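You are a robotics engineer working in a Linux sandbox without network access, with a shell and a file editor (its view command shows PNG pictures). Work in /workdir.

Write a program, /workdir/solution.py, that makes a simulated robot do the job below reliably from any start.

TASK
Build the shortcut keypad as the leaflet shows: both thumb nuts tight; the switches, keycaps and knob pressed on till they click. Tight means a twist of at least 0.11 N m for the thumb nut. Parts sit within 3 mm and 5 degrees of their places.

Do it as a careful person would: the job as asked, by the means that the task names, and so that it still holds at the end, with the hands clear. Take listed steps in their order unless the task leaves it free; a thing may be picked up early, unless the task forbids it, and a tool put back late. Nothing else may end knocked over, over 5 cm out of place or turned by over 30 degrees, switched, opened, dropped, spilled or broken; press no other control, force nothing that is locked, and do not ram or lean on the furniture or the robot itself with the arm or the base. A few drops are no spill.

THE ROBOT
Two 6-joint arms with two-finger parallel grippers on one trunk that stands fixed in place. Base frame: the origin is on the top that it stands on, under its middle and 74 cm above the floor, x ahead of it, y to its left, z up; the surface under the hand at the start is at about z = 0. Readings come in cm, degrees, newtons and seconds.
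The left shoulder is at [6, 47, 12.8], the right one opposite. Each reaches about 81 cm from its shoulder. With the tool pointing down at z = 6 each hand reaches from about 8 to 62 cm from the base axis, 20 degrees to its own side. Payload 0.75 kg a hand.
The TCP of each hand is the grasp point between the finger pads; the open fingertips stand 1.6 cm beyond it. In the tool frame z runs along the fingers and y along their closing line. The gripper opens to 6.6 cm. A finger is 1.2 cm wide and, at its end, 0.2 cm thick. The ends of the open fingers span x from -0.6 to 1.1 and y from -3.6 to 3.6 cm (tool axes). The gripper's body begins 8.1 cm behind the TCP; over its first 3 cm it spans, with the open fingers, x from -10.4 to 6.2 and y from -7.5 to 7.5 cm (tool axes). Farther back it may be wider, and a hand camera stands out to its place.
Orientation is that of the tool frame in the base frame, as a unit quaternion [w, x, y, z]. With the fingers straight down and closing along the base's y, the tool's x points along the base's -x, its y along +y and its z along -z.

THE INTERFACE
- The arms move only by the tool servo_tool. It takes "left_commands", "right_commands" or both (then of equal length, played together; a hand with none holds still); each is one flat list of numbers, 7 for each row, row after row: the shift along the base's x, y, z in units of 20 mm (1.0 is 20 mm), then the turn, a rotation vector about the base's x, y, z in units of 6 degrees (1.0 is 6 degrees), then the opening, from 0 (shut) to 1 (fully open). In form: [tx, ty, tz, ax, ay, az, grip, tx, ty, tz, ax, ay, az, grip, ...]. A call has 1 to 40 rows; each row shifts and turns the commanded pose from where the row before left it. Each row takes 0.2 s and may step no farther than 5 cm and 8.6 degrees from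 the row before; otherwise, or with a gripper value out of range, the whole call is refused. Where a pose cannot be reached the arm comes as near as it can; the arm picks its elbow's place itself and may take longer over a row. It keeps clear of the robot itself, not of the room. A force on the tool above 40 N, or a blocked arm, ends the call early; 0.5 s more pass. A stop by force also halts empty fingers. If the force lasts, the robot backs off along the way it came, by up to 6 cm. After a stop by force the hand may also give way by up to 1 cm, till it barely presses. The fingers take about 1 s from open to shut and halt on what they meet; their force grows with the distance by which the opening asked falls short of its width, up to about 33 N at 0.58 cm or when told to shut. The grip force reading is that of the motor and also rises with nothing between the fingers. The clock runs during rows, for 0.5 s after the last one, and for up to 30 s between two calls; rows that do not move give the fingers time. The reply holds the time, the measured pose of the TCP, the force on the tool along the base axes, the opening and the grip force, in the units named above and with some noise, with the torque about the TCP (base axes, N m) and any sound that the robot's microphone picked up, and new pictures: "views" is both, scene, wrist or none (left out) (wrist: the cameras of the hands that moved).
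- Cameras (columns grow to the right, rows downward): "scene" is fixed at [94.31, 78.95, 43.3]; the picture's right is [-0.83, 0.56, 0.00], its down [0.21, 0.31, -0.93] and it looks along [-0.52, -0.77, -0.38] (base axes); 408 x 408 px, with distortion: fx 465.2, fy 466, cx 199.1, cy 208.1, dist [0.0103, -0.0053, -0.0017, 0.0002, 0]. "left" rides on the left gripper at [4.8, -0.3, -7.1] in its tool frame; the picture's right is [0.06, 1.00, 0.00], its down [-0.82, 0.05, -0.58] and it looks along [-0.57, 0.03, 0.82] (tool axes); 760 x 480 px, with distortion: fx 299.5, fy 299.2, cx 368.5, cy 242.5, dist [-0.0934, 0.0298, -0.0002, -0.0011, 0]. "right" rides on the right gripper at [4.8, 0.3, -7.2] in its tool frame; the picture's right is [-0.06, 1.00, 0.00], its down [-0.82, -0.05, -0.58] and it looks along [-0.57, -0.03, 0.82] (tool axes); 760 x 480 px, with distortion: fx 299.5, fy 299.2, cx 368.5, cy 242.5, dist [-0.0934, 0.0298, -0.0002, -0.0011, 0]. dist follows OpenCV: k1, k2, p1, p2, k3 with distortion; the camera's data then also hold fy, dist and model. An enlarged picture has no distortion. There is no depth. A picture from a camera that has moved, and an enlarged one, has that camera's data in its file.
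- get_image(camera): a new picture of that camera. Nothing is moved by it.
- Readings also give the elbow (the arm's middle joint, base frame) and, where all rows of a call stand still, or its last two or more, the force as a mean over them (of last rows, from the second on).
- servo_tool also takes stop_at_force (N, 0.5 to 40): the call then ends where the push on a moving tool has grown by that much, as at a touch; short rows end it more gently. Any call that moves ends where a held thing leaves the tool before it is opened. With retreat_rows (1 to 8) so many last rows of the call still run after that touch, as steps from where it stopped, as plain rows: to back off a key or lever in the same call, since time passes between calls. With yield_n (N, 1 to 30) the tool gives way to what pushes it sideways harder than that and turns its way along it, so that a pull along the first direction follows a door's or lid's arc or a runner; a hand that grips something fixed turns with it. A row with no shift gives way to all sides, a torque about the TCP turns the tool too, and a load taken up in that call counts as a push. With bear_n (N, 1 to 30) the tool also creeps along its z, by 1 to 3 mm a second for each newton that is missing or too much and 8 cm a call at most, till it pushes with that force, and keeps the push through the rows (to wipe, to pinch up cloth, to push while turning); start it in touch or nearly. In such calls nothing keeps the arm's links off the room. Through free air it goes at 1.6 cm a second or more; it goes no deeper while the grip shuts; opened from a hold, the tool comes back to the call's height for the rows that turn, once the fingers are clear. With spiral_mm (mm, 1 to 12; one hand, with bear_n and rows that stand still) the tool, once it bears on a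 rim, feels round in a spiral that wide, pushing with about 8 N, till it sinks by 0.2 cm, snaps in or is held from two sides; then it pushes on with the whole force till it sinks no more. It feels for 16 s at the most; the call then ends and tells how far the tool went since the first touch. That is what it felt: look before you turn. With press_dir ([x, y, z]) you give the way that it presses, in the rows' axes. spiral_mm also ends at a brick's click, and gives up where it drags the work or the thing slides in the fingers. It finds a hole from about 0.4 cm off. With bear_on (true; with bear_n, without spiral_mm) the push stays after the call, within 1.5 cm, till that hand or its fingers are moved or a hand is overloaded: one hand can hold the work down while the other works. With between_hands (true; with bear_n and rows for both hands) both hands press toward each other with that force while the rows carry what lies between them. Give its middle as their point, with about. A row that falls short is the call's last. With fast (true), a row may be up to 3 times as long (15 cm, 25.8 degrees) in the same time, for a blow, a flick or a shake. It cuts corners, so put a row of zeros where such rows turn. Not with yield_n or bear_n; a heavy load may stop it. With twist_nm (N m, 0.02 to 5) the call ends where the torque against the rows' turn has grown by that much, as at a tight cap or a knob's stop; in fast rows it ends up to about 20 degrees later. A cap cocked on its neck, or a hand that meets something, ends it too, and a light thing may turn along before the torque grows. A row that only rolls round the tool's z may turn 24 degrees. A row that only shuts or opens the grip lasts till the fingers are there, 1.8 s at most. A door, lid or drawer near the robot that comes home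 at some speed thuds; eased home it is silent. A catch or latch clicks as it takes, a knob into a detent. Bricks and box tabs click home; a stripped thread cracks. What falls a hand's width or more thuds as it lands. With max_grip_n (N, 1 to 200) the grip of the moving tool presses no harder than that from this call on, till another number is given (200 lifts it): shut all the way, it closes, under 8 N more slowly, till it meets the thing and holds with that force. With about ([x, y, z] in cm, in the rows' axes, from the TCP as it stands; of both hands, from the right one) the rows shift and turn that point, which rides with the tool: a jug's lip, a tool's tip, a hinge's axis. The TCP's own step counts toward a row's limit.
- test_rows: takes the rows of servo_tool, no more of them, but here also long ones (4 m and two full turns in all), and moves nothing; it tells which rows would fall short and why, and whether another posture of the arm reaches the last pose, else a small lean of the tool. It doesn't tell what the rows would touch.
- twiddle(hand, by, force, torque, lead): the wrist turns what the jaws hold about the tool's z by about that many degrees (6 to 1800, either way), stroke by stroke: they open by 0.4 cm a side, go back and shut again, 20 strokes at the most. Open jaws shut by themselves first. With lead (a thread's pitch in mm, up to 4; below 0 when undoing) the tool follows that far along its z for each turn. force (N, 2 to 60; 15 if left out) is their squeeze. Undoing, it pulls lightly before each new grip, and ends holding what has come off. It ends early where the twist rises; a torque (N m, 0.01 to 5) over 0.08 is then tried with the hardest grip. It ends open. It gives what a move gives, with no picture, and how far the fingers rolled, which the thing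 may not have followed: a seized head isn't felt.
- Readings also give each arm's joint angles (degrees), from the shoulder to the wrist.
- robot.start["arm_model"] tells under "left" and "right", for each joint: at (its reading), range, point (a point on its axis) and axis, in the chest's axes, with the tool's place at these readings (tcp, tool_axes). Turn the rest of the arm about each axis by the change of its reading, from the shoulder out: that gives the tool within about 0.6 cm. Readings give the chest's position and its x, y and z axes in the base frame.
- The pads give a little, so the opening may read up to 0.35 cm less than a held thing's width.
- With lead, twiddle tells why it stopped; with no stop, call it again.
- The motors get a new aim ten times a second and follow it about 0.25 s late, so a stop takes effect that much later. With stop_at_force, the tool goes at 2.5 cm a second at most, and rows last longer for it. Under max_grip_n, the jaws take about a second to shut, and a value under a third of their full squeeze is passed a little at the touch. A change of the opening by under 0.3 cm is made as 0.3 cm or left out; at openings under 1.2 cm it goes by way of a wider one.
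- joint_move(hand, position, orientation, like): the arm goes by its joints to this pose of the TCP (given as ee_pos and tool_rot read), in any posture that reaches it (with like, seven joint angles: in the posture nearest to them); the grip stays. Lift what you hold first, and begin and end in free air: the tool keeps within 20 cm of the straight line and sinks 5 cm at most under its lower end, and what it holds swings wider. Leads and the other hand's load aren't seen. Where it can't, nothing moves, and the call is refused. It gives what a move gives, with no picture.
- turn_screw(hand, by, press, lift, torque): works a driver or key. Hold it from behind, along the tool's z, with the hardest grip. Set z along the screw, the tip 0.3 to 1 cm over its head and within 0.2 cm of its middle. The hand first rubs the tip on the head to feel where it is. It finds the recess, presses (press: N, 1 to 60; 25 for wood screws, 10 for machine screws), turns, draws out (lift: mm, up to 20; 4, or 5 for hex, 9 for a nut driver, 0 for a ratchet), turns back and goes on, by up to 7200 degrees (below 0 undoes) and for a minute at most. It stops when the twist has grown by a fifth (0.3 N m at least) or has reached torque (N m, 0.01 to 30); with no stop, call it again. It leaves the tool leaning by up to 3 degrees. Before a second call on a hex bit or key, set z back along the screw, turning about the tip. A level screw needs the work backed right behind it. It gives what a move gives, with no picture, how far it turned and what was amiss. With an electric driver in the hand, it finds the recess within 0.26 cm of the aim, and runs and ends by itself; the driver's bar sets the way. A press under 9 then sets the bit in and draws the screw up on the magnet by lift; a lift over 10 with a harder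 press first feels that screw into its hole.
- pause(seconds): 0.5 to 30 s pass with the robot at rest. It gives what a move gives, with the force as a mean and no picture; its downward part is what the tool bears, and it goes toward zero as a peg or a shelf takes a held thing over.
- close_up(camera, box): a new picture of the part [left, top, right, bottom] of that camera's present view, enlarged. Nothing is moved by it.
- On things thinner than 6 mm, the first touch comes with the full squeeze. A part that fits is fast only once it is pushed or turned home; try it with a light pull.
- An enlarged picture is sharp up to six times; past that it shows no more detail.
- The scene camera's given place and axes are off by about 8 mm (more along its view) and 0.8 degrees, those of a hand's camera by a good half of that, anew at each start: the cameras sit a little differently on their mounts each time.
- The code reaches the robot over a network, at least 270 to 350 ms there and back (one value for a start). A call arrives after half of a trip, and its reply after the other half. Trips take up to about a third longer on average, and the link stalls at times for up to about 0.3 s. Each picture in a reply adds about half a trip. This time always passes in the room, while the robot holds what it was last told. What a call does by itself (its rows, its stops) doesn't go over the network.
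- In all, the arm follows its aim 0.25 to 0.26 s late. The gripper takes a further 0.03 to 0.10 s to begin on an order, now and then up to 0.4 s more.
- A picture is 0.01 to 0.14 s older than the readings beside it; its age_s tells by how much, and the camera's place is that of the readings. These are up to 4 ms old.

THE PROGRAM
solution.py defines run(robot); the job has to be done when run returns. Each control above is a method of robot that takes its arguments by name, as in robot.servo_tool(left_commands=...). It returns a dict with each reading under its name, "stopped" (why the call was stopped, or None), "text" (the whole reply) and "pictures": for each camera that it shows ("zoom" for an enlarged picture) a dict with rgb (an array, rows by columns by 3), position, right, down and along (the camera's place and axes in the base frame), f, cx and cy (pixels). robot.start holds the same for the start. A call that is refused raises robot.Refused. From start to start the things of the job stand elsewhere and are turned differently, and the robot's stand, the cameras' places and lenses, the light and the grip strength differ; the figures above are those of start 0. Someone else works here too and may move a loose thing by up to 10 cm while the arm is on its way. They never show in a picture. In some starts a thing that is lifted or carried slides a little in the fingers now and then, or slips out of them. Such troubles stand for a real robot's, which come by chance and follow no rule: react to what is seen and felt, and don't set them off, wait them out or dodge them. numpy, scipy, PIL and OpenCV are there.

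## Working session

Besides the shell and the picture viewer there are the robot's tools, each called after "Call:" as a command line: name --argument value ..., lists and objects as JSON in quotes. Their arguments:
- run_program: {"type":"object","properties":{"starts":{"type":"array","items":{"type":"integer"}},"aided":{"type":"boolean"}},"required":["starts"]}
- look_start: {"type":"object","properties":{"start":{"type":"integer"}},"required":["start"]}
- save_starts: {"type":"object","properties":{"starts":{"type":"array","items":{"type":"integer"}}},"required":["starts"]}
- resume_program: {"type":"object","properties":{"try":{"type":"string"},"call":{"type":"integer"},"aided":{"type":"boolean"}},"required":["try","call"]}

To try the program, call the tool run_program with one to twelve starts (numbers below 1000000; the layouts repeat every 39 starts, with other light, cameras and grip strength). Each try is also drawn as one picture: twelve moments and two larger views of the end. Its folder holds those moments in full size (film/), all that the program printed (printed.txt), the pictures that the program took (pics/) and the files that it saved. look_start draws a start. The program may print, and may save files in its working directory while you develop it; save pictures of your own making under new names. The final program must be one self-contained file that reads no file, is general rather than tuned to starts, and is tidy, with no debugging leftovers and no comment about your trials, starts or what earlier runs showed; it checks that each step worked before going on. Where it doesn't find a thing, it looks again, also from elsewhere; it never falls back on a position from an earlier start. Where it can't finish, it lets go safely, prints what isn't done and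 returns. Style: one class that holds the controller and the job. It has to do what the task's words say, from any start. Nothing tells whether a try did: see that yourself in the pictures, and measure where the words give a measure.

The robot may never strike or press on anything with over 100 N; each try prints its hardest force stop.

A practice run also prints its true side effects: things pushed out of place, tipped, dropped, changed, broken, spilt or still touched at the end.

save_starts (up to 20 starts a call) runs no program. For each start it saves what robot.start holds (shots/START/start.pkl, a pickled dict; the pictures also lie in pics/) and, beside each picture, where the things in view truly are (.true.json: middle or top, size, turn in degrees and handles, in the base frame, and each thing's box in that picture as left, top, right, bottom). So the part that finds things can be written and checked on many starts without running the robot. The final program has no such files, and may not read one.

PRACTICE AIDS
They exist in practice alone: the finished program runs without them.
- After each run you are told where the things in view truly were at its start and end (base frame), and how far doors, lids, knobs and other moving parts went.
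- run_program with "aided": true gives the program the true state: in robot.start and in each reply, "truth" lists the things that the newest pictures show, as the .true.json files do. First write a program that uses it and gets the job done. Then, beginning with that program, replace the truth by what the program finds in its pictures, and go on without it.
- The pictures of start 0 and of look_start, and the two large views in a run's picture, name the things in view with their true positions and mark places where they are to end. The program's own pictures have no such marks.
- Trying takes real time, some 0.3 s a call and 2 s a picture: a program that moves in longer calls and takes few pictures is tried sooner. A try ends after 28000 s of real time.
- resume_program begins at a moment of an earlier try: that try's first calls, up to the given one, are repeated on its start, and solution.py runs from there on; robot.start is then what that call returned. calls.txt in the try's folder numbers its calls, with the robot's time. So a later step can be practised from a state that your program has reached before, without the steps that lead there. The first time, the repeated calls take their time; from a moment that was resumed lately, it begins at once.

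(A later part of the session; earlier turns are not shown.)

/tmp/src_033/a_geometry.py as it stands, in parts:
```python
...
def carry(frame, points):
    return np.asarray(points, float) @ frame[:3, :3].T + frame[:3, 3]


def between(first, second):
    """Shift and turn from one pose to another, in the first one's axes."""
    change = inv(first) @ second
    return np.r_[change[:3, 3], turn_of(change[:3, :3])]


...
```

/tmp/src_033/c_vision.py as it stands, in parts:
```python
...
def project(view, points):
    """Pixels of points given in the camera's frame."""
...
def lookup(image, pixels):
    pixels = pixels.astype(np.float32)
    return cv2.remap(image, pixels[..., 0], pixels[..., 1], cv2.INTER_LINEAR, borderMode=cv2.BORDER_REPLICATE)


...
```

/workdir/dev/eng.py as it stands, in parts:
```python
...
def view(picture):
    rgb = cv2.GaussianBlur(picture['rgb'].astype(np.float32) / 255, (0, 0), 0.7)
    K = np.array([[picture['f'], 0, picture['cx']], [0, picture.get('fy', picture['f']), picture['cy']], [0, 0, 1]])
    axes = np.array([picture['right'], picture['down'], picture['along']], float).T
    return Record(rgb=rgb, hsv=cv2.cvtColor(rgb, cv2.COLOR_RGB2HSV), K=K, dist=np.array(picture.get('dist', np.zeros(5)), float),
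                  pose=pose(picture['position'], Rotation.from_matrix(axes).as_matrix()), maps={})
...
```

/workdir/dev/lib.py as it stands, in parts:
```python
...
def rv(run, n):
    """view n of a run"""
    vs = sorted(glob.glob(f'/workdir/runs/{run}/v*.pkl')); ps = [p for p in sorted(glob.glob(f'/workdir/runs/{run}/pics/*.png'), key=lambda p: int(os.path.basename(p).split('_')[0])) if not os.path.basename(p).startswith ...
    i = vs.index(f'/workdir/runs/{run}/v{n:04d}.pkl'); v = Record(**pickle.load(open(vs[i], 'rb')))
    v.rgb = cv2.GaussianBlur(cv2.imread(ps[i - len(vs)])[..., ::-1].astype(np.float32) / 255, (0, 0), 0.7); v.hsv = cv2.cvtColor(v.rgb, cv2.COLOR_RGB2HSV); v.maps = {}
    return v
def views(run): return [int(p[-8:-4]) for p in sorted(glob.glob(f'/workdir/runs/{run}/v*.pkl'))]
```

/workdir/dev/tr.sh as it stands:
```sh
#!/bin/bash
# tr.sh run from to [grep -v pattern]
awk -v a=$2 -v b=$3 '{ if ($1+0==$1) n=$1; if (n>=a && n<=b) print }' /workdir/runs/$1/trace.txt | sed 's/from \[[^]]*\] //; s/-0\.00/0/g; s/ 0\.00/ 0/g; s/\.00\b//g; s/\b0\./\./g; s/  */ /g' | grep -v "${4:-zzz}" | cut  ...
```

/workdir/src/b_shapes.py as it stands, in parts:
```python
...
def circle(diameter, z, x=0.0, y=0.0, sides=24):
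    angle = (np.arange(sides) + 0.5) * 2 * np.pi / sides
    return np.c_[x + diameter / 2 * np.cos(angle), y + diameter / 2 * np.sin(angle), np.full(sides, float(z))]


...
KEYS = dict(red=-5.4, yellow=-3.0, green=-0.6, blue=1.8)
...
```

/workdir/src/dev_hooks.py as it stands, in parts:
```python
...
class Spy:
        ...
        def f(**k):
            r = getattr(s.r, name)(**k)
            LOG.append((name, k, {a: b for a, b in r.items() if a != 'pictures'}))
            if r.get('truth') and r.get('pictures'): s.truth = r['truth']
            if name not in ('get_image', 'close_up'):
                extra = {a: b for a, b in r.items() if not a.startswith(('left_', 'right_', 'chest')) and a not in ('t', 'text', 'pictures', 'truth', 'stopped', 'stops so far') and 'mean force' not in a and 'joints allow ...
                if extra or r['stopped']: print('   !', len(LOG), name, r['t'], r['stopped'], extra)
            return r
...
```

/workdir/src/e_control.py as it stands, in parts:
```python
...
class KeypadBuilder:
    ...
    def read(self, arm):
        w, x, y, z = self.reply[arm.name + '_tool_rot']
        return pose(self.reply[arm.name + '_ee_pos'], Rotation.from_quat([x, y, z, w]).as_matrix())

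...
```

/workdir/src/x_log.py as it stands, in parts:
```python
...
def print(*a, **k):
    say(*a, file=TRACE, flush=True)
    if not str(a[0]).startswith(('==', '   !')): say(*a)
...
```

```bash
cd /workdir; cat src/d_layout.py src/old/x_tumble.py src/x_log.py src/dev_hooks.py dev/lib.py dev/t56.py dev/t57.py
```

```text
# ---------------------------------------------------------------- room on the bench (for one pose or arrays of them)

REACH = 59.3
HAND_BALLS = np.array([(0.3, 3.4, 1.3, 0.5), (0.3, -3.4, 1.3, 0.5), (0, 3.5, -4, 2.5), (0, -3.5, -4, 2.5), (0, 5.5, -10, 2.5),
                       (0, -5.5, -10, 2.5), (-8, 0, -10, 3.2), (4.5, 0, -9.5, 2.8), (0, 0, -HAND_LENGTH, 4)])
HAND_FLOOR = np.array([(x, y * half, z) for x, half, z in ((-10.4, 3, -8.1), (-7, 3, -8.1), (-3, 7.5, -8.1), (3, 7.5, -8.1), (6.4, 3, -6))
                       for y in (-1, 0, 1)])
BENCH_TURNS = np.arange(-90, 46, 7.5)
CASE_RIM = np.array([(x, y, 0) for x in np.linspace(-10.2, 10.2, 13) for y in (-2.7, 2.7)])


def spread_out(frames, points):
    return points @ np.swapaxes(frames[..., :3, :3], -1, -2) + frames[..., None, :3, 3]


def off_leaflet(leaflet, points):
    """How far points lie outside the leaflet, whose frame is at the left end of its front edge."""
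    x, y, z = np.moveaxis(carry(inv(leaflet), points), -1, 0)
    outside = np.stack([np.abs(x + 21) - 21, np.maximum(0.454 * z - 0.891 * y, np.maximum(z - 26.5, y - 19.3))])
    return norm(np.maximum(outside, 0), axis=0) + np.minimum(outside.max(0), 0)


def off_tray(tray, points):
    outside = np.abs(carry(inv(tray), points)[..., :2]) - (10.8, 9.8)
    return norm(np.maximum(outside, 0), axis=-1) + np.minimum(outside.max(-1), 0) - 1.2


def leeway(shoulder, leaflet, tools):
    """What an arm has to spare at these tool poses: the least of its reach, its wrist's roll and its gap to the leaflet."""
    balls = spread_out(tools, HAND_BALLS[:, :3])
    wrist = balls[..., -1, :] - shoulder
    waist, rise, _ = arm_angles(wrist)
    outward = UPPER_ARM[0] * np.cos(rise) + UPPER_ARM[2] * np.sin(rise)
    elbow = np.stack([outward * np.cos(waist), outward * np.sin(waist),
                      UPPER_ARM[2] * np.cos(rise) - UPPER_ARM[0] * np.sin(rise)], -1)
    links = shoulder + np.concatenate([np.linspace(0.6 * elbow, elbow, 3, axis=-2), np.linspace(elbow, wrist, 6, axis=-2)], -2)
    roll = wrap(np.degrees(np.arctan2(-tools[..., 0, 1], tools[..., 1, 1]) - waist))
    gap = np.minimum(off_leaflet(leaflet, links).min(-1) - 3.5, (off_leaflet(leaflet, balls) - HAND_BALLS[:, 3]).min(-1))
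    return np.min([REACH - norm(wrist, axis=-1), (ROLL_LIMIT - np.abs(roll)) / 3, 1.5 * gap], 0)


def bench_grid(leaflet):
    """Places for the case, in rows along the leaflet's front edge."""
    along, across = np.arange(-48.0, 26), np.arange(-36, 16, 0.5)
    places = np.tile([flat(yaw=angle) for angle in BENCH_TURNS], (len(along), len(across), 1, 1, 1))
    places[..., 0, 3], places[..., 1, 3] = along[:, None, None], across[:, None]
    return leaflet @ places


def travel_costs(tolls, fees, start):
    """For each hold and each cell of a grid: the least sum of tolls for the cells passed and fees for the holds taken."""
    costs = np.full(tolls.shape, np.inf)
    while True:
        resting = costs.min(0)
        resting[start] = 0
        better = np.minimum(resting + fees, minimum_filter(costs, (1, 3, 3, 3), mode='nearest') + tolls)
        if (better == costs).all():
            return costs
        costs = better


def first_leg(costs, fees, start, goal):
    """Traces the cheapest way back from a goal. Gives its first hold and the cells passed with that."""
    resting, cells, hold = costs.min(0), [goal], None
    while cells[-1] != start:
        here = cells[-1]
        if hold is None or costs[hold][here] >= resting[here] + fees[hold][here]:
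            hold, cells = np.argmin([layer[here] for layer in costs]), [here]
        near = np.clip(np.add(here, list(product((-1, 0, 1), repeat=3))), 0, np.array(resting.shape) - 1)
        cells.append(tuple(near[np.argmin(costs[hold][tuple(near.T)] + 0.02 * norm(near - start, axis=1))]))
    return hold, tuple(np.transpose(cells[::-1]))


def experiment(robot):
    KNOWN.update(things(robot.truth))
    b = KeypadBuilder(robot); b.survey(); arm = b.left
    tray_y = round(b.left.tray[1, 3] * 7 + b.case[0, 3] * 13)
    names = PLAN
    for name in names:
        b.stray, b.stray_seen, b.mirages, b.shunned = None, False, [], []
        try:
            place = b.find_part(arm, name); b.vacant = [place]; b.upset.add(name); expected = np.zeros(3)
            for k in range(4):
                save_state(b, '%s %d' % (name, k))
                if k: place = b.find_part(arm, name)
                key, place = b.study(arm, name, place, expected)
                print('STUDY', len(LOG), k, key, truth_near(b, name, place))
                if k >= 2 and key == name: break
                if k == 1: place = place @ flat(yaw=180)
                expected = b.tumble(arm, key, place)
            else:
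                place = b.find_part(arm, name); key, place = b.study(arm, name, place, expected); print('STUDY', len(LOG), 4, key, truth_near(b, name, place))
        except SETBACKS as s:
            print('Setback', len(LOG), name, s); b.recover()
    flush_view(); save_state(b, 'end')
PLAN = ['switch', 'red', 'nut', 'knob']

# ================= tracing wrapper
TRUE = dict(case='keypad case', weight='brass weight', board='keypad board', plate='switch plate', nut='thumb nut', switch='key switch',
            knob='volume knob', leaflet='leaflet', tray='tray', **{c: c + ' keycap' for c in KEYS})
def name_of(shape):
    return next((n if isinstance(n, str) else '%s@%d' % n for n, s in SHAPES.items() if s is shape), 'jaws')
def fmt(a): return '[' + ' '.join('%.2f' % x for x in np.ravel(a)) + ']'
DEPTH = [0]; KNOWN = {}; FITS = []; CUR = {}
def flush_view():
    if CUR.get('view') is not None:
        v, n = CUR['view'], CUR['n']
        cv2.imwrite(f'v{n:04d}.jpg', draw(v, *FITS), [1, 85])
        d = {k: x for k, x in vars(v).items() if k not in ('rgb', 'hsv', 'maps', 'arm')}
        d.update(arm=CUR['arm'], pic=n, fits=[(f.name, f.pose, f.guess) for f in FITS])
        pickle.dump(d, open(f'v{n:04d}.pkl', 'wb'))
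    FITS.clear(); CUR.clear()
TRACE = open('trace.txt', 'w'); say = print
def print(*a, **k):
    say(*a, file=TRACE, flush=True)
    if not str(a[0]).startswith(('==', '   !')): say(*a)
def out(b, *a): say('%4d %6.1f' % (len(LOG), b.reply['t']), ' ' * DEPTH[0], *a, file=TRACE, flush=True)
def brief(x):
    if isinstance(x, Record): return getattr(x, 'name', 'view')
    if isinstance(x, np.ndarray): return fmt(xyzt(x)) if x.shape == (4, 4) else fmt(x) if x.size < 7 else str(x.shape)
    if isinstance(x, (list, tuple)): return '(' + ','.join(brief(y) for y in x) + ')' if len(x) < 4 and not any(isinstance(y, (list, tuple)) for y in x) else '..'
    return '%.2f' % x if isinstance(x, float) else str(x)
def traced(name, result=False):
    f = getattr(KeypadBuilder, name)
    def g(b, *a, **k):
        if not result: out(b, name, *map(brief, a))
        DEPTH[0] += 1
        try: r = f(b, *a, **k)
        finally: DEPTH[0] -= 1
        if result: out(b, name, *map(brief, a), '->', brief(r))
        return r
    setattr(KeypadBuilder, name, g)
for _n in 'survey square_up find_part pick bring_case shift_case lay_in press_on screw_on start_nut set_down recover lower_on press_with_tips snug_up release tumble'.split(): traced(_n)
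for _n in 'find_large find_leaflet spot_part choose_grasp is_seated stroke_for is_centred study'.split(): traced(_n, True)
def truth_near(b, name, place):
    if not b.robot.truth: return ''
    name = name.split('@')[0] if isinstance(name, str) else name[0]
    KNOWN.update(things(b.robot.truth))
    c = [t for n, ts in KNOWN.items() if n.endswith(TRUE.get(name, '?')) for t in ts]
    if not c: return ''
    p = carry(place, (-21, 9.65, 0)) if name == 'leaflet' else place[:3, 3]
    t = min(c, key=lambda t: norm(np.subtract(t['centre'][:2], p[:2])))
    return f"true {t['centre']} {t['yaw']} {t['tilt']} d {fmt(p[:2] - t['centre'][:2])}"
def hook():
    K = KeypadBuilder; look, locate, level, move, settle, roll, refit, mount, clasp = K.look, K.locate, K.level, K.move, K.settle, K.roll, K.refit_load, K.mount, K.clasp
    fit0 = fit
    def fit1(view, group, guess, *a, **k):
        f = fit0(view, group, guess, *a, **k); f.name = '+'.join(name_of(s) for s, _ in group[:3]); f.guess = guess
        if view is CUR.get('view') and not (len(a) == 5 and a[3] == (8, 5, 3, 2.5, 2)): FITS.append(f)
        return f
    globals()['fit'] = fit1
    def look1(b, arm, *a, **k):
        flush_view(); v = look(b, arm, *a, **k); CUR.update(view=v, n=len(LOG), arm=copy.deepcopy(arm)); return v
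    def locate1(b, view, group, guess, *a, **k):
        f = locate(view, group, guess, *a, **k)
        if FITS and view is CUR.get('view'): FITS[-1] = f
        if f.share < .3 and f.name != 'case' and len(FITS) > 2: return f
        if '@' in f.name and f.share < .65: return f
        out(b, '. fit', f.name, fmt(xyzt(f.place)), 'from', fmt(xyzt(guess)[[0, 1, 2, 5]]), 'share %.2f n %d' % (f.share, f.count), truth_near(b, name_of(group[0][0]), f.place)); return f
    def level1(b, view, *a, **k):
        f = level(b, view, *a, **k)
        if f.levelled: out(b, '.   level', fmt(xyzt(f.place)), 'twist', fmt(np.degrees(view.arm.twist)), 'lift %.2f' % view.arm.lift)
        return f
    def refit1(b, view, slack):
        r = refit(b, view, slack); f = FITS[-1]; l = view.arm.load
        out(b, '. held', l.name, r, 'share %.2f n %d' % (f.share, f.count), 'moved', fmt(six(inv(f.guess) @ f.pose)), 'at', fmt(xyzt(b.tool(view.arm) @ l.at)), truth_near(b, l.name, b.tool(view.arm) @ l.at)); return r
    ERR = []
    def move1(b, arm, *goals, **k):
        move(b, arm, *goals, **k); e = dsix(goals[-1], b.tool(arm))
        if ERR: ERR.append(e)
        else: out(b, '> mv', arm.name[0], fmt(xyzt(goals[-1])), 'err', fmt(e), 'F', b.reply[arm.name + '_contact_force'], 'sp %.1f' % b.spare(arm, goals[-1]),
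                  *(['load z %.2f' % (b.tool(arm) @ arm.load.at)[2, 3]] if arm.load else []))
    def settle1(b, arm, goal, *a, **k):
        ERR[:] = [dsix(goal, b.tool(arm))]
        try: ok = settle(b, arm, goal, *a, **k)
        finally: es = ERR[:]; ERR.clear()
        out(b, '> st', arm.name[0], fmt(xyzt(goal)), ok, ' '.join('(%.1f %.1f %.1f %.1f)' % tuple(e[[0, 1, 2, 5]] * [10, 10, 10, 1]) for e in es[1:]), 'F', b.reply[arm.name + '_contact_force'], 'sp %.1f' % b.spare(arm, goal)); return ok
    def roll1(b, arm, angle, *a, **k):
        r = roll(b, arm, angle, *a, **k)
        out(b, '> roll', '%.0f %.1f' % (angle, r), fmt(xyzt(b.tool(arm))), 'twist %.3f' % b.twist(arm), 'F', b.reply[arm.name + '_contact_force'], 'op', b.opening(arm), b.started); return r
    def clasp1(b, arm, name, place):
        try: clasp(b, arm, name, place)
        finally: out(b, 'clasp', name, b.opening(arm), 'F', b.reply[arm.name + '_contact_force'])
    def mount1(b, *step):
        if len(b.mounted) >= STOP_AFTER: raise SystemExit
        save_state(b, 'before %s %d' % (step[0], len(b.mounted))); mount(b, *step)
    K.look, K.locate, K.level, K.move, K.settle, K.roll, K.refit_load, K.mount, K.clasp = look1, locate1, level1, move1, settle1, roll1, refit1, mount1, clasp1
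hook()
TRAYS = {}
STOP_AFTER = 99; RESUME = None
def experiment(robot):
    if robot.truth: KNOWN.update(things(robot.truth))
    b = load_state(robot, RESUME) if RESUME else KeypadBuilder(robot)
    try: b.build()
    except SystemExit: pass
    finally: flush_view()
    save_state(b, 'end'); print('mounted', len(b.mounted), 'cpu %.0f' % time.process_time())


# ================= development only
import pickle, time, os, copy, traceback
np.set_printoptions(precision=2, suppress=True, linewidth=220)
LOG = []
STATES = {}
VIEWS = []
def draw(v, *fits, scale=1):
    im = cv2.resize((v.rgb[..., ::-1] * 255).astype(np.uint8), None, fx=scale, fy=scale, interpolation=cv2.INTER_CUBIC)
    for f in fits:
        s = f.samples
        if s is None: continue
        for p, g in zip(s.at, s.good):
            cv2.circle(im, tuple((((p + .5) * scale - .5) * 16).round().astype(int)), 14, (0, 255, 255) if g else (0, 0, 255), -1, cv2.LINE_AA, 4)
    return im
def shot(v, tag, *fits):
    n = len(LOG)
    cv2.imwrite(f'v{n:03d}_{tag}.jpg', draw(v, *fits), [1, 92])
    d = {k: x for k, x in vars(v).items() if k not in ('rgb', 'hsv', 'maps', 'arm')}
    d.update(rgb=cv2.imencode('.png', (v.rgb * 255).round().astype(np.uint8))[1], arm=copy.deepcopy(v.arm), fits=[(f.pose, getattr(f, 'place', None)) for f in fits])
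    pickle.dump(d, open(f'v{n:03d}_{tag}.pkl', 'wb'))
def load_view(path):
    d = pickle.load(open(path, 'rb')); v = Record(**d); v.rgb = cv2.imdecode(d['rgb'], 1).astype(np.float32) / 255
    v.hsv = cv2.cvtColor(v.rgb, cv2.COLOR_RGB2HSV); v.maps = {}
    return v
def six(T):
    return np.r_[T[:3, 3], np.degrees(turn_of(T[:3, :3]))]
def xyzt(T):
    return np.r_[T[:3, 3], -np.degrees(righting(T[:3, 2] * np.sign(T[2, 2])))[:2], yaw_of(T if T[2, 2] > 0 else T @ pose(rotation=DOWN))]
def dsix(A, B):
    return np.r_[B[:3, 3] - A[:3, 3], np.degrees(turn_of(B[:3, :3] @ A[:3, :3].T))]
class Spy:
    def __init__(s, robot): s.r = robot; s.start = robot.start; s.Refused = robot.Refused; s.truth = robot.start.get('truth')
    def __getattr__(s, name):
        def f(**k):
            r = getattr(s.r, name)(**k)
            LOG.append((name, k, {a: b for a, b in r.items() if a != 'pictures'}))
            if r.get('truth') and r.get('pictures'): s.truth = r['truth']
            if name not in ('get_image', 'close_up'):
                extra = {a: b for a, b in r.items() if not a.startswith(('left_', 'right_', 'chest')) and a not in ('t', 'text', 'pictures', 'truth', 'stopped', 'stops so far') and 'mean force' not in a and 'joints allow' not in a}
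                if extra or r['stopped']: print('   !', len(LOG), name, r['t'], r['stopped'], extra)
            return r
        return f
def things(truth):
    T = {}
    for t in (truth['things'] if isinstance(truth, dict) else truth): T.setdefault(t['name'], []).append(t)
    return T
def save_state(b, tag=''):
    print('== state', len(LOG), tag, 't', b.reply['t'])
    pickle.dump((len(LOG), {k: ({a: c for a, c in v.items() if a != 'pictures'} if k == 'reply' else v) for k, v in vars(b).items() if k not in ("robot", "probes")}), open(f'state{len(LOG):03d}.pkl', 'wb'))
def load_state(robot, path):
    b = KeypadBuilder.__new__(KeypadBuilder); n, d = pickle.load(open(path, 'rb')); b.stage = None; b.upset, b.vacant, b.mirages = set(), [], []; vars(b).update(d); b.robot = robot
    LOG.extend([None] * n)
    return b
def run(robot):
    try: experiment(Spy(robot))
    except Exception: traceback.print_exc(file=__import__('sys').stdout)
    pickle.dump(LOG, open('log.pkl', 'wb'))
import glob
exec(''.join(open(f).read() for f in sorted(glob.glob('/workdir/src/[a-f]_*.py')))+open('/workdir/src/dev_hooks.py').read())
import json
def rv(run, n):
    """view n of a run"""
    vs = sorted(glob.glob(f'/workdir/runs/{run}/v*.pkl')); ps = [p for p in sorted(glob.glob(f'/workdir/runs/{run}/pics/*.png'), key=lambda p: int(os.path.basename(p).split('_')[0])) if not os.path.basename(p).startswith('000_')]
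    i = vs.index(f'/workdir/runs/{run}/v{n:04d}.pkl'); v = Record(**pickle.load(open(vs[i], 'rb')))
    v.rgb = cv2.GaussianBlur(cv2.imread(ps[i - len(vs)])[..., ::-1].astype(np.float32) / 255, (0, 0), 0.7); v.hsv = cv2.cvtColor(v.rgb, cv2.COLOR_RGB2HSV); v.maps = {}
    return v
def views(run): return [int(p[-8:-4]) for p in sorted(glob.glob(f'/workdir/runs/{run}/v*.pkl'))]
from lib import *
import sys,re
# crops of the close-up of every study
ims=[]
for p in sorted(glob.glob(f'/workdir/runs/{sys.argv[1]}*/')):
    run=p.split('/')[-2]; L=pickle.load(open(p+'log.pkl','rb'))
    for l in open(p+'printed.txt'):
        m=re.match(r'STUDY (\d+) (\d) (.*?) true .*?\] \S+ (\d+)',l) or re.match(r'Setback (\d+)( )(\w+) what()',l)
        if not m or m[2]=='0' and m[3] not in('knob','nut'): continue
        v=rv(run,int(m[1])); h,w=v.rgb.shape[:2]
        im=cv2.resize((v.rgb[h//2-200:h//2+200,w//2-200:w//2+200]**.6*255).astype(np.uint8)[...,::-1],(250,250),interpolation=cv2.INTER_AREA)
        cv2.putText(im,f'{run[-2:]}:{m[1]} {m[3]} T{m[4]}',(2,14),0,.45,(0,0,0),1); ims.append(im)
while len(ims)%7: ims.append(ims[0]*0)
cv2.imwrite('m.png',np.vstack([np.hstack(ims[i:i+7]) for i in range(0,len(ims),7)]))
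from lib import *
def model(w0,w1,z1,w2=1.39):
    return [solid('dark', oblong(w0,w0,0), oblong(w1,w1,z1), oblong(w1,w1,0.5),creases=True),
            solid('dark', oblong(1.558, 1.558, 0.5), oblong(1.558, 1.558, 0.834), oblong(1.243, 1.243, 1.105), creases=True),
            mark('red', oblong(0.72, 0.72, 1.13)), block('red', (-0.2, 0.2), (-0.2, 0.2), (1.1, 1.5), silent=True)]
ims=[]
for run,n in (('034_start40',46),('034_start61',43),('034_start64',44)):
    v=rv(run,n); ray=v.pose[:3,:3]@rays(v,[v.size/2])[0]; eye=v.pose[:3,3]; p=eye+ray*(1.15-eye[2])/ray[2]
    g=[(tipped(model(1.1,1.39,.27),90),np.eye(4))]
    fs=[KeypadBuilder.locate(v,g,flat(*p[:2],.45,y),(.4,.4,.3,3,3,15)) for y in range(0,360,30)]
    f=max(fs,key=lambda f:f.share); print(run,f.share,f.count,xyzt(f.place))
    res=[]
    for w0 in (.95,1.0,1.05,1.1,1.15,1.2):
      for w1 in (1.35,1.39):
        for z1 in (.15,.2,.25,.3,.35):
            h=fit(v,[(tipped(model(w0,w1,z1),90),np.eye(4))],f.pose,np.array((.3,.3,.3,3,3,5)),v.blockers,0,(5,3,2)); res.append((round(h.share,2),h.count,w0,w1,z1))
    print(sorted(res)[::-1][:5])
    c=project(v,carry(f.pose,[(0,0,.75)]))[0]; r=int(1.4*v.lens[0,0]/f.pose[2,3]); s=250/r
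    im=cv2.warpAffine((v.rgb**0.5*255).astype(np.uint8)[...,::-1],np.array([[s,0,250-c[0]*s],[0,s,250-c[1]*s]]),(500,500),flags=cv2.INTER_CUBIC)
    for p,gd,cr in zip(f.samples.at,f.samples.good,f.samples.crease): cv2.circle(im,tuple(((p-c)*s+250).astype(int)),1 if cr else 3,(0,255,255) if gd else (0,0,255),-1)
    ims.append(im)
cv2.imwrite('m.png',np.hstack(ims))
```

```bash
cd /workdir/dev; python3 t56.py 034; cat ../runs/034_start40/printed.txt | head -60
```

```text
STUDY 21 0 switch true [47.1, 26.4, 1.2] 93.0 0 d [-0.09 0.27]
Setback 46 switch what looked like the key switch is something else
STUDY 52 0 red true [41.3, 26.1, 1.0] 93.0 0 d [-0.13 0.28]
STUDY 75 1 red true [38.7, 25.0, 1.0] -95.0 180 d [-0.18 0.33]
STUDY 97 2 ('red', 113) true [41.1, 24.8, 1.3] 86.0 113 d [-0.24 0.12]
STUDY 121 3 red true [40.1, 24.9, 1.0] 85.0 0 d [-0.12 0.10]
STUDY 126 0 nut true [53.3, 23.6, 1.1] 94.0 0 d [-0.10 0.37]
STUDY 151 1 nut true [53.8, 24.0, 1.1] 83.0 0 d [-0.06 0.22]
STUDY 174 2 ('nut', 90) true [53.1, 22.5, 1.6] 146.0 90 d [-0.11 0.17]
STUDY 196 3 nut true [53.3, 22.8, 1.1] -145.0 180 d [-0.00 0.27]
STUDY 201 0 knob true [52.9, 30.6, 1.3] 94.0 0 d [-0.01 0.13]
Setback 223 knob what looked like the knob is something else
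```

View /workdir/dev/m.png

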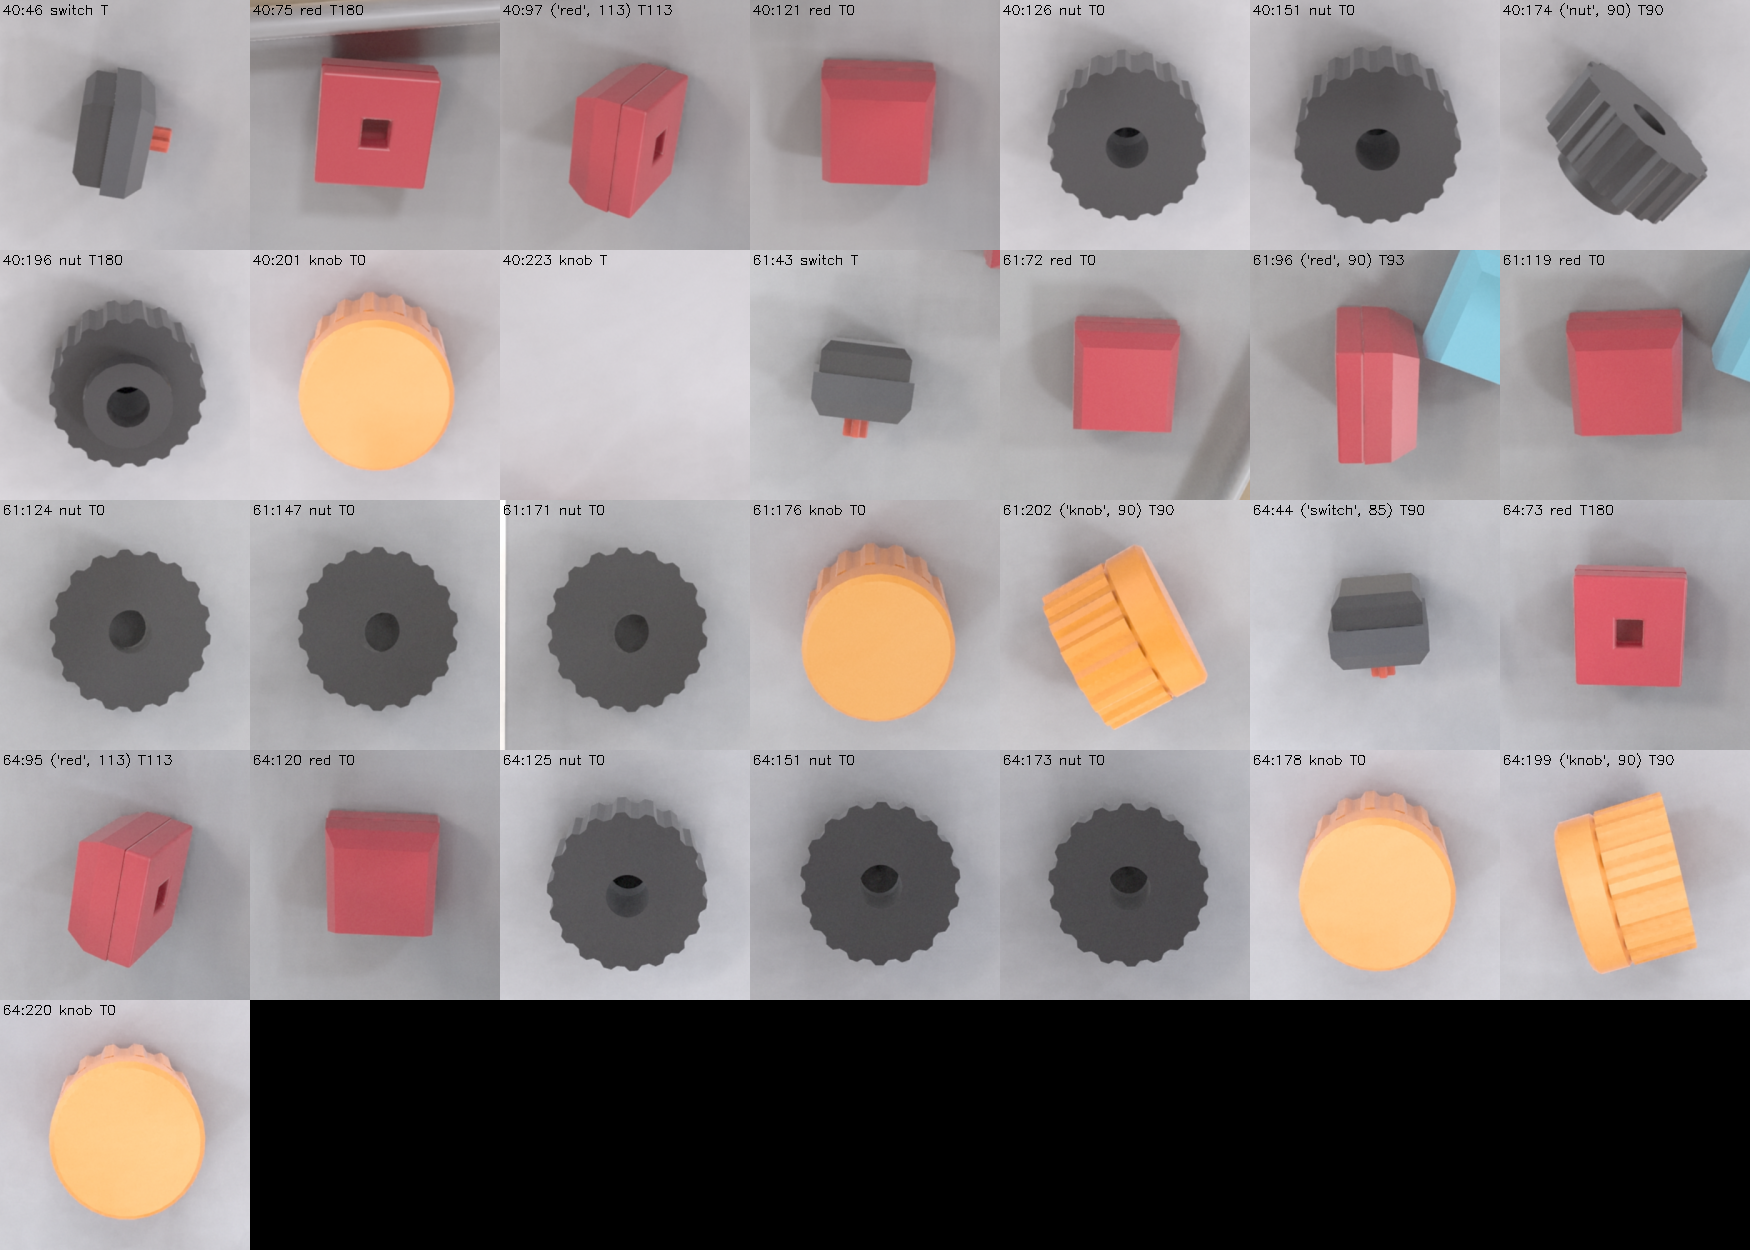

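```bash
cd /workdir/dev; cat > t58.py <<'E'
from lib import *
import sys,re
def relief(view, place, height, radii):
    rings = np.stack([circle(2 * radius, height) for radius in np.arange(*radii, 0.02)], 1)
    pixels = project(view, carry(place, rings.reshape(-1, 3))).reshape(len(rings), -1, 2)
    shade = np.log(lookup(view.rgb.mean(2), pixels) + 0.02)
    return np.percentile(np.abs(shade[:, 3:] - shade[:, :-3]).max(1),[30,50,70])
R=dict(nut=(1.4,(.5,.95)),knob=(1.7,(.1,.6)))
for p in sorted(glob.glob('/workdir/runs/03[34]*/')):
    run=p.split('/')[-2]; seen=set()
    for n in views(run):
        d=pickle.load(open(p+f'v{n:04d}.pkl','rb'))
        if d['lens'][0,0]<400 or d['arm'].load or not d['fits']: continue
        fs=[f for f in d['fits'] if f[0] in ('nut','knob',*KEYS)]
        if not fs: continue
        name,P,_=fs[0]
        if run<'034' and (name in seen) and n!=606 and n<2000 and run!='033_start26': continue
        seen.add(name)
        v=rv(run,n); h,r=R.get(name,(1.17,(.06,.5)))
        print(run,n,name,relief(v,P,h,r))
E
python3 t58.py | awk '{print}' | sort -k3,3 -k5,5n | awk '{printf "%s | ", $0; if (NR%3==0) print ""}' | sed 's/_start/:/g' | cut -c1-200
```

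```text
033:22 711 blue [0.01 0.01 0.01] | 033:23 705 blue [0.01 0.01 0.01] | 033:24 679 blue [0.01 0.01 0.01] | 
033:29 644 blue [0.01 0.01 0.01] | 033:30 632 blue [0.01 0.01 0.01] | 033:31 672 blue [0.01 0.01 0.01] | 
033:33 638 blue [0.01 0.01 0.01] | 033:25 986 blue [0.02 0.02 0.02] | 033:28 665 blue [0.02 0.02 0.03] | 
033:32 665 blue [0.02 0.02 0.02] | 033:34 636 blue [0.01 0.02 0.02] | 033:22 667 green [0.01 0.01 0.02] | 
033:23 665 green [0.01 0.01 0.01] | 033:24 650 green [0.01 0.01 0.01] | 033:29 618 green [0.01 0.01 0.02] | 
033:33 604 green [0.01 0.01 0.01] | 033:30 594 green [0.01 0.02 0.02] | 033:31 638 green [0.01 0.02 0.02] | 
033:25 942 green [0.03 0.03 0.04] | 033:34 597 green [0.02 0.03 0.04] | 033:28 641 green [0.03 0.04 0.04] | 
033:32 623 green [0.03 0.04 0.04] | 033:22 746 knob [0.01 0.01 0.01] | 033:23 746 knob [0.01 0.01 0.01] | 
033:24 717 knob [0.01 0.01 0.01] | 033:29 680 knob [0.01 0.01 0.01] | 033:30 669 knob [0.01 0.01 0.02] | 
033:31 699 knob [0.01 0.01 0.01] | 033:33 665 knob [0.01 0.01 0.01] | 033:34 671 knob [0.01 0.01 0.02] | 
034:40 201 knob [0.01 0.01 0.01] | 034:40 204 knob [0.01 0.01 0.01] | 034:64 178 knob [0.01 0.01 0.02] | 
034:64 220 knob [0.01 0.01 0.02] | 033:25 1020 knob [0.02 0.02 0.02] | 033:28 704 knob [0.02 0.02 0.02] | 
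033:32 691 knob [0.02 0.02 0.03] | 034:40 207 knob [0.02 0.02 0.02] | 034:61 176 knob [0.01 0.02 0.02] | 
034:61 179 knob [0.01 0.02 0.02] | 034:61 182 knob [0.02 0.02 0.02] | 034:64 181 knob [0.01 0.02 0.02] | 
034:64 184 knob [0.02 0.02 0.02] | 034:61 202 knob [0.05 0.06 0.18] | 034:64 199 knob [0.12 0.13 0.15] | 
033:24 123 nut [0.02 0.02 0.02] | 033:29 138 nut [0.02 0.02 0.02] | 033:33 129 nut [0.02 0.02 0.02] | 
033:22 131 nut [0.02 0.03 0.03] | 033:23 132 nut [0.03 0.03 0.03] | 033:31 109 nut [0.02 0.03 0.03] | 
034:40 126 nut [0.03 0.03 0.03] | 034:40 129 nut [0.03 0.03 0.04] | 034:40 132 nut [0.03 0.03 0.04] | 
034:40 154 nut [0.03 0.03 0.04] | 034:40 157 nut [0.02 0.03 0.03] | 033:30 116 nut [0.04 0.04 0.04] | 
034:40 151 nut [0.04 0.04 0.05] | 034:61 127 nut [0.03 0.04 0.04] | 034:61 130 nut [0.04 0.04 0.05] | 
034:64 128 nut [0.03 0.04 0.04] | 033:26 130 nut [0.04 0.05 0.05] | 033:26 291 nut [0.05 0.05 0.06] | 
034:61 124 nut [0.05 0.05 0.05] | 034:61 147 nut [0.04 0.05 0.06] | 034:61 150 nut [0.04 0.05 0.06] | 
034:61 153 nut [0.04 0.05 0.06] | 034:61 171 nut [0.05 0.05 0.06] | 034:64 131 nut [0.04 0.05 0.05] | 
034:64 154 nut [0.04 0.05 0.05] | 034:64 157 nut [0.05 0.05 0.06] | 033:26 133 nut [0.06 0.06 0.06] | 
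033:26 156 nut [0.05 0.06 0.07] | 033:26 265 nut [0.06 0.06 0.07] | 033:26 332 nut [0.06 0.06 0.07] | 
033:32 123 nut [0.05 0.06 0.07] | 033:34 141 nut [0.06 0.06 0.07] | 034:64 125 nut [0.05 0.06 0.06] | 
034:64 151 nut [0.06 0.06 0.07] | 033:25 240 nut [0.06 0.07 0.08] | 033:26 288 nut [0.05 0.07 0.07] | 
033:26 455 nut [0.06 0.07 0.08] | 034:64 173 nut [0.06 0.07 0.08] | 033:28 118 nut [0.07 0.08 0.09] | 
034:40 174 nut [0.24 0.33 0.58] | 034:40 196 nut [0.18 0.37 0.47] | 033:23 586 red [0.01 0.01 0.01] | 
033:24 569 red [0.01 0.01 0.01] | 033:29 552 red [0.01 0.01 0.01] | 033:33 530 red [0.01 0.01 0.01] | 
033:22 581 red [0.01 0.02 0.02] | 033:24 606 red [0.01 0.02 0.02] | 033:30 528 red [0.02 0.02 0.02] | 
033:31 561 red [0.01 0.02 0.02] | 033:34 529 red [0.02 0.02 0.03] | 034:40 121 red [0.02 0.02 0.03] | 
034:40 52 red [0.02 0.02 0.02] | 034:40 56 red [0.01 0.02 0.02] | 034:40 59 red [0.02 0.02 0.02] | 
034:61 49 red [0.02 0.02 0.03] | 034:61 52 red [0.02 0.02 0.03] | 034:64 55 red [0.02 0.02 0.03] | 
034:64 58 red [0.02 0.02 0.03] | 033:23 606 red [0.03 0.03 0.04] | 033:25 828 red [0.03 0.03 0.04] | 
033:26 589 red [0.02 0.03 0.04] | 033:28 552 red [0.03 0.03 0.04] | 033:32 537 red [0.03 0.03 0.03] | 
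034:61 119 red [0.02 0.03 0.03] | 034:61 55 red [0.03 0.03 0.04] | 034:61 72 red [0.02 0.03 0.03] | 
034:61 75 red [0.02 0.03 0.03] | 034:61 78 red [0.03 0.03 0.03] | 034:61 96 red [0.02 0.03 0.09] | 
034:64 120 red [0.03 0.03 0.04] | 034:64 52 red [0.03 0.03 0.03] | 033:22 606 red [0.04 0.04 0.06] | 
033:26 592 red [0.04 0.05 0.05] | 034:40 97 red [0.13 0.14 0.22] | 034:64 95 red [0.15 0.19 0.26] | 
033:26 1091 red [0.65 0.71 0.95] | 033:26 1094 red [0.37 0.71 0.86] | 034:40 78 red [0.69 0.71 0.76] | 
034:40 81 red [0.67 0.71 0.75] | 034:40 75 red [0.64 0.73 0.81] | 033:26 1206 red [0.33 0.75 0.85] | 
033:26 1335 red [0.63 0.75 0.93] | 033:26 724 red [0.66 0.75 0.91] | 033:26 727 red [0.32 0.75 0.86] | 
033:26 1338 red [0.36 0.76 0.83] | 033:26 609 red [0.38 0.76 0.85] | 033:26 854 red [0.36 0.77 0.85] | 
033:26 975 red [0.39 0.77 0.91] | 033:26 1203 red [0.67 0.78 0.92] | 033:26 972 red [0.67 0.78 0.94] | 
033:26 606 red [0.7  0.79 0.91] | 033:26 851 red [0.7  0.8  0.89] | 034:64 79 red [0.76 0.82 0.87] | 
034:64 73 red [0.68 0.84 0.91] | 034:64 76 red [0.79 0.86 0.96] | 033:22 623 yellow [0.01 0.01 0.01] | 
033:23 624 yellow [0.01 0.01 0.01] | 033:24 611 yellow [0.01 0.01 0.01] | 033:29 581 yellow [0.01 0.01 0.01] | 
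033:30 565 yellow [0.01 0.01 0.02] | 033:31 598 yellow [0.01 0.01 0.01] | 033:33 570 yellow [0.01 0.01 0.01] | 
033:25 888 yellow [0.02 0.02 0.03] | 033:28 599 yellow [0.02 0.02 0.02] | 033:32 581 yellow [0.02 0.02 0.02] | 
033:34 565 yellow [0.02 0.02 0.02] | 
```

```bash
cd /workdir; cat runs/033_start22/printed.txt | head -20; grep -n "load z 3.24" runs/033_start22/trace.txt | head
```

```text
The keypad is built.
mounted 14 cpu 60
271: 155  344.0     > mv l [33.50 12.08 4.27 -24.50 -3.61 98.04] err [0.10 -0.11 0.63 -0.41 -0.39 -0.01] F [-0.8, 1.2, 10.8] sp 7.5 load z 3.24
```

```bash
cd /workdir; W=210 dev/tr.sh 033_start22 150 180
```

```text
 154 342.0 > st l [33.50 12.08 5.27 -24.50 -3.61 98.04] True (.8 .2 1.7 -.2) (.8 .4 -.9 .3) (.6 -.5 2.8 -.0) (-.1 -.9 1.0 .3) (-.4 -.5 -.7 .2) F [1.0, -.6, -1.7] sp 7.5
 155 344.0 > mv l [33.50 12.08 4.27 -24.50 -3.61 98.04] err [.10 -.11 .63 -.41 -.39 -.01] F [-.8, 1.2, 10.8] sp 7.5 load z 3.24
 156 346.0 > mv l [33.50 12.08 5.87 -24.50 -3.61 98.04] err [-.08 .17 -.42 .50 .35 -.17] F [.7, -1.7, -4.6] sp 7.5 load z 3.77
 157 346.0 . held nut True share 1 n 106 moved [-.01 0 0 0 0 0] at [33.55 11.24 3.77 .50 .35 97.62] true [32.9, 10.5, 4.4] 97.0 3 d [.65 .74]
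 158 346.0 . fit case+plate [35.23 3.02 .42 2.59 .36 98.46] share .98 n 117 true [34.2, 2.0, 2.0] 96.0 3 d [1.03 1.02]
 158 346.0 . level [35.26 2.81 0 0 0 98.46] twist [6.40 -4.90 -2.35] lift -1.23
 163 357.4 > st l [33.35 12.26 5.27 -24.46 -3.89 98.70] True (-1.7 -.4 -1.3 -.2) (-.6 -.1 2.8 -.1) (.5 -.3 1.7 -.0) (-.7 -.4 .4 -.1) (.2 -.4 .5 .0) F [1.7, -1.7, -1.5] sp 7.3
 164 359.6 > mv l [33.35 12.26 4.27 -24.46 -3.89 98.70] err [-.08 .01 -.04 .04 .16 -.02] F [.7, -.2, 4.1] sp 7.3 load z 2.55
 165 359.6 . held nut True share 1 n 106 moved [0 0 0 0 0 0] at [33.42 11.25 2.55 .04 .16 98.44] true [32.8, 10.4, 4.0] 98.0 5 d [.62 .85]
 166 359.6 . fit case+plate [34.65 6.26 -.61 -1.82 -.26 98.85] share .60 n 90 true [34.2, 2.3, 1.6] 96.0 0 d [.45 3.96]
 166 359.6 . level [34.63 6.42 0 0 0 98.85] twist [7.30 -3.29 -2.48] lift -.42
 166 359.6 is_centred left [8.60 .50 0 0 0 0] -> False
 167 364.2 > mv l [32.65 15.86 5.88 -24.44 -4.06 99.09] err [-.02 -.05 .28 -.36 -.30 -.12] F [.8, -.6, .7] sp 8.0 load z 4.49
 168 364.2 . held nut True share 1 n 106 moved [0 0 0 0 0 0] at [32.80 14.78 4.49 -.36 -.30 98.74] true [32.3, 14.2, 5.1] 98.0 3 d [.50 .58]
 169 364.2 . fit case+plate [34.74 6.23 .05 -.07 -.01 98.80] share .60 n 67 true [34.2, 2.3, 1.6] 96.0 0 d [.54 3.93]
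 169 364.2 . level [34.74 6.24 0 0 0 98.80] twist [7.33 -3.23 -2.49] lift -.46
 174 376.4 > st l [32.68 15.79 5.28 -24.44 -4.03 99.04] True (-.7 1.6 -1.1 .1) (.6 -.5 .6 -.1) (.6 -1.0 1.1 .0) (-.3 .6 -.7 .1) (.5 .3 -.5 .3) F [1.7, -1.0, -1.1] sp 7.7
 175 378.4 > mv l [32.68 15.79 4.28 -24.44 -4.03 99.04] err [.04 -.01 .04 .05 .23 .37] F [1.8, .3, 4.1] sp 7.0 load z 2.64
 176 378.4 . held nut True share 1 n 106 moved [0 0 0 0 0 0] at [32.88 14.76 2.64 .05 .23 99.17] true [32.3, 14.1, 3.3] 98.0 3 d [.58 .66]
 177 378.4 . fit case+plate [34.87 6.25 .04 .02 0 98.96] share .46 n 48 true [34.2, 2.3, 1.6] 96.0 0 d [.67 3.95]
 177 378.4 . fit case+plate [35.38 3 .02 .10 0 98.92] share .55 n 78 true [34.2, 2.3, 1.6] 96.0 0 d [1.18 .70]
 177 378.4 is_centred left [8.60 .50 0 0 0 0] -> False
 178 384.2 > mv l [33.31 12.54 5.88 -24.43 -4.08 99.16] err [.02 .04 -.07 -.04 -.01 .19] F [-.6, -.8, -.4] sp 7.2 load z 4.13
 179 384.2 . held nut True share 1 n 106 moved [0 0 0 0 0 0] at [33.50 11.56 4.13 -.04 -.01 99.11] true [32.9, 10.8, 4.9] 99.0 3 d [.60 .76]
 180 384.2 . fit case+plate [35.14 3.11 -.07 -.12 -.04 98.68] share 1 n 112 true [34.2, 2.3, 1.6] 96.0 0 d [.94 .81]
 180 384.2 . level [35.13 3.13 0 0 0 98.68] twist [7.37 -3.11 -2.49] lift -.37
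```

```bash
cd /workdir/dev; cat > t59.py <<'E'
from lib import *
import re
rows=[]
for p in sorted(glob.glob('/workdir/runs/03[23]*/')):
    run=p.split('/')[-2]; L=open(p+'trace.txt').read().split('\n')
    for i,l in enumerate(L):
        if '.   level' in l:
            n=int(l.split()[0]); m=re.search(r'\[(.*?)\]',L[i-1]); f=list(map(float,m[1].split()))
            try: d=pickle.load(open(p+f'v{n:04d}.pkl','rb'))
            except Exception: continue
            a=d['arm']
            if a.seen_from is None: continue
            ch=between(a.seen_from,d['reading']); t=np.degrees(norm(a.seen_from[:3,2]-d['reading'][:3,2]))
            doubt=min(3,.3+.03*norm(ch[:3])+.05*t+.3*abs(ch[5]))
            rows.append((np.hypot(f[3],f[4])-2*doubt,np.hypot(f[3],f[4]),doubt,run,n,L[i-1][12:130].strip()))
print(len(rows))
for r in sorted(rows)[::-1][:25]: print('%.2f %.2f %.2f'%r[:3],*r[3:])
E
python3 t59.py
```

```text
2941
2.89 3.81 0.46 033_start25 138 . fit case+board [40.44 1.18 -0.84 -0.09 -3.81 87.21] from [40.86 1.76 0.00 87.47] share 0.78 n 164 true [39.7, 1.2,
2.89 3.91 0.51 033_start25 125 . fit plate [44.40 -0.39 0.04 0.29 3.90 86.83] from [44.46 -0.37 0.00 86.75] share 1.00 n 311 true [44.2, -0.3, 1.8
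1.91 2.61 0.35 033_start22 158 . fit case+plate [35.23 3.02 0.42 2.59 0.36 98.46] from [35.31 2.62 0.00 97.80] share 0.98 n 117 true [34.2, 2.0,
1.70 2.45 0.37 033_start23 401 . fit case+plate+jaws [38.13 -6.16 -0.13 1.19 -2.14 88.49] from [38.07 -6.22 0.00 88.46] share 0.91 n 343 true [37.9
1.53 2.65 0.56 032_start15 103 . fit case+board [38.56 5.41 0.28 2.60 -0.49 81.37] from [38.56 5.25 0.00 81.04] share 0.84 n 136 true [39.2, 4.5, 1
1.33 2.07 0.37 033_start29 102 . fit case+board [38.12 4.68 0.12 1.90 0.81 82.13] from [38.03 4.79 0.00 83.14] share 0.67 n 147 true [37.8, 5.0, 1.
1.01 1.92 0.45 033_start28 296 . fit case+plate+jaws [40.61 5.66 -0.02 0.20 1.91 75.31] from [40.63 5.69 0.00 75.98] share 0.88 n 265 true [40.5, 6
0.99 1.84 0.43 033_start22 166 . fit case+plate [34.65 6.26 -0.61 -1.82 -0.26 98.85] from [35.26 2.81 0.00 98.46] share 0.60 n 90 true [34.2, 2.
0.92 1.80 0.44 032_start4 413 . fit case+plate+jaws [37.49 -5.42 -0.02 0.76 1.63 83.68] from [37.55 -5.47 0.00 84.35] share 0.68 n 148 true [37.8,
0.89 2.17 0.64 033_start29 104 . fit case+board [37.97 4.56 0.03 -1.49 -1.58 84.16] from [38.18 4.54 0.00 82.13] share 0.66 n 114 true [37.8, 5.0,
0.86 1.65 0.39 032_start17 329 . fit case+plate+jaws [36.53 5.20 -0.09 -0.13 1.64 88.54] from [36.65 5.15 0.00 88.73] share 0.92 n 159 true [36.7,
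0.75 1.38 0.32 033_start23 337 . fit case+plate+jaws [37.92 -6.10 0.07 -0.79 1.13 87.29] from [37.83 -5.97 0.00 87.71] share 0.82 n 315 true [37.8,
0.49 1.59 0.55 032_start15 161 . fit case+board [38.57 5.36 0.01 1.56 -0.29 81.38] from [38.64 5.16 0.00 80.60] share 0.87 n 140 true [39.2, 4.5, 1
0.40 2.88 1.24 033_start25 123 . fit plate [44.19 -0.37 1.47 0.02 2.88 86.76] from [45.64 -0.14 0.00 86.59] share 0.94 n 279 true [44.2, -0.3, 1.8
0.35 1.09 0.37 032_start18 104 . fit case+board [37.11 5.03 0.36 -0.90 -0.62 96.83] from [37.02 4.59 0.00 96.09] share 0.80 n 152 true [36.9, 4.5,
0.29 1.46 0.59 032_start18 106 . fit case+board [36.83 4.59 -0.48 1.44 0.26 97.17] from [37.07 5.09 0.00 96.83] share 0.65 n 115 true [36.9, 4.5, 1
0.23 0.90 0.34 032_start11 675 . fit case+plate+jaws [35.73 10.46 0.34 0.89 0.16 97.16] from [35.92 10.09 0.00 97.21] share 0.95 n 69 true [35.5,
0.23 1.31 0.54 033_start34 307 . fit case+plate+jaws [37.30 3.78 -0.01 -0.21 -1.29 85.29] from [37.29 3.60 0.00 85.16] share 0.92 n 314 true [37.0,
0.20 0.88 0.34 033_start30 307 . fit case+plate+jaws [38.34 -5.20 0.10 -0.78 0.41 89.17] from [38.49 -5.17 0.00 88.64] share 0.86 n 334 true [38.4,
0.20 1.00 0.40 032_start21 93 . fit case+board [39.86 -5.04 -0.12 -0.99 0.10 88.11] from [39.88 -5.09 0.00 87.78] share 1.00 n 174 true [39.4, -4.
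0.17 1.28 0.56 032_start7 94 . fit case+board [44.47 -7.05 -0.10 -0.66 1.10 106.21] from [44.56 -6.99 0.00 106.40] share 0.82 n 146 true [44.5, -
0.15 1.00 0.42 032_start10 370 . fit case+plate+jaws [38.48 2.42 -0.00 -0.06 1.00 84.39] from [38.51 2.39 0.00 84.57] share 0.93 n 314 true [38.4,
0.13 1.08 0.48 032_start11 684 . fit case+plate+jaws [35.71 10.36 -0.31 -1.08 -0.10 96.93] from [35.74 10.38 0.00 97.16] share 0.98 n 110 true [35
0.05 1.23 0.59 033_start32 81 . fit case+jaws [37.46 4.23 0.18 1.21 -0.21 88.27] from [37.60 4.05 0.00 86.99] share 0.96 n 140 true [37.9, 3.6, 1.
0.04 0.69 0.32 032_start7 362 . fit case+plate+jaws [32.98 0.93 -0.08 -0.69 -0.03 90.39] from [32.96 0.95 0.00 90.59] share 0.84 n 152 true [32.6,
```

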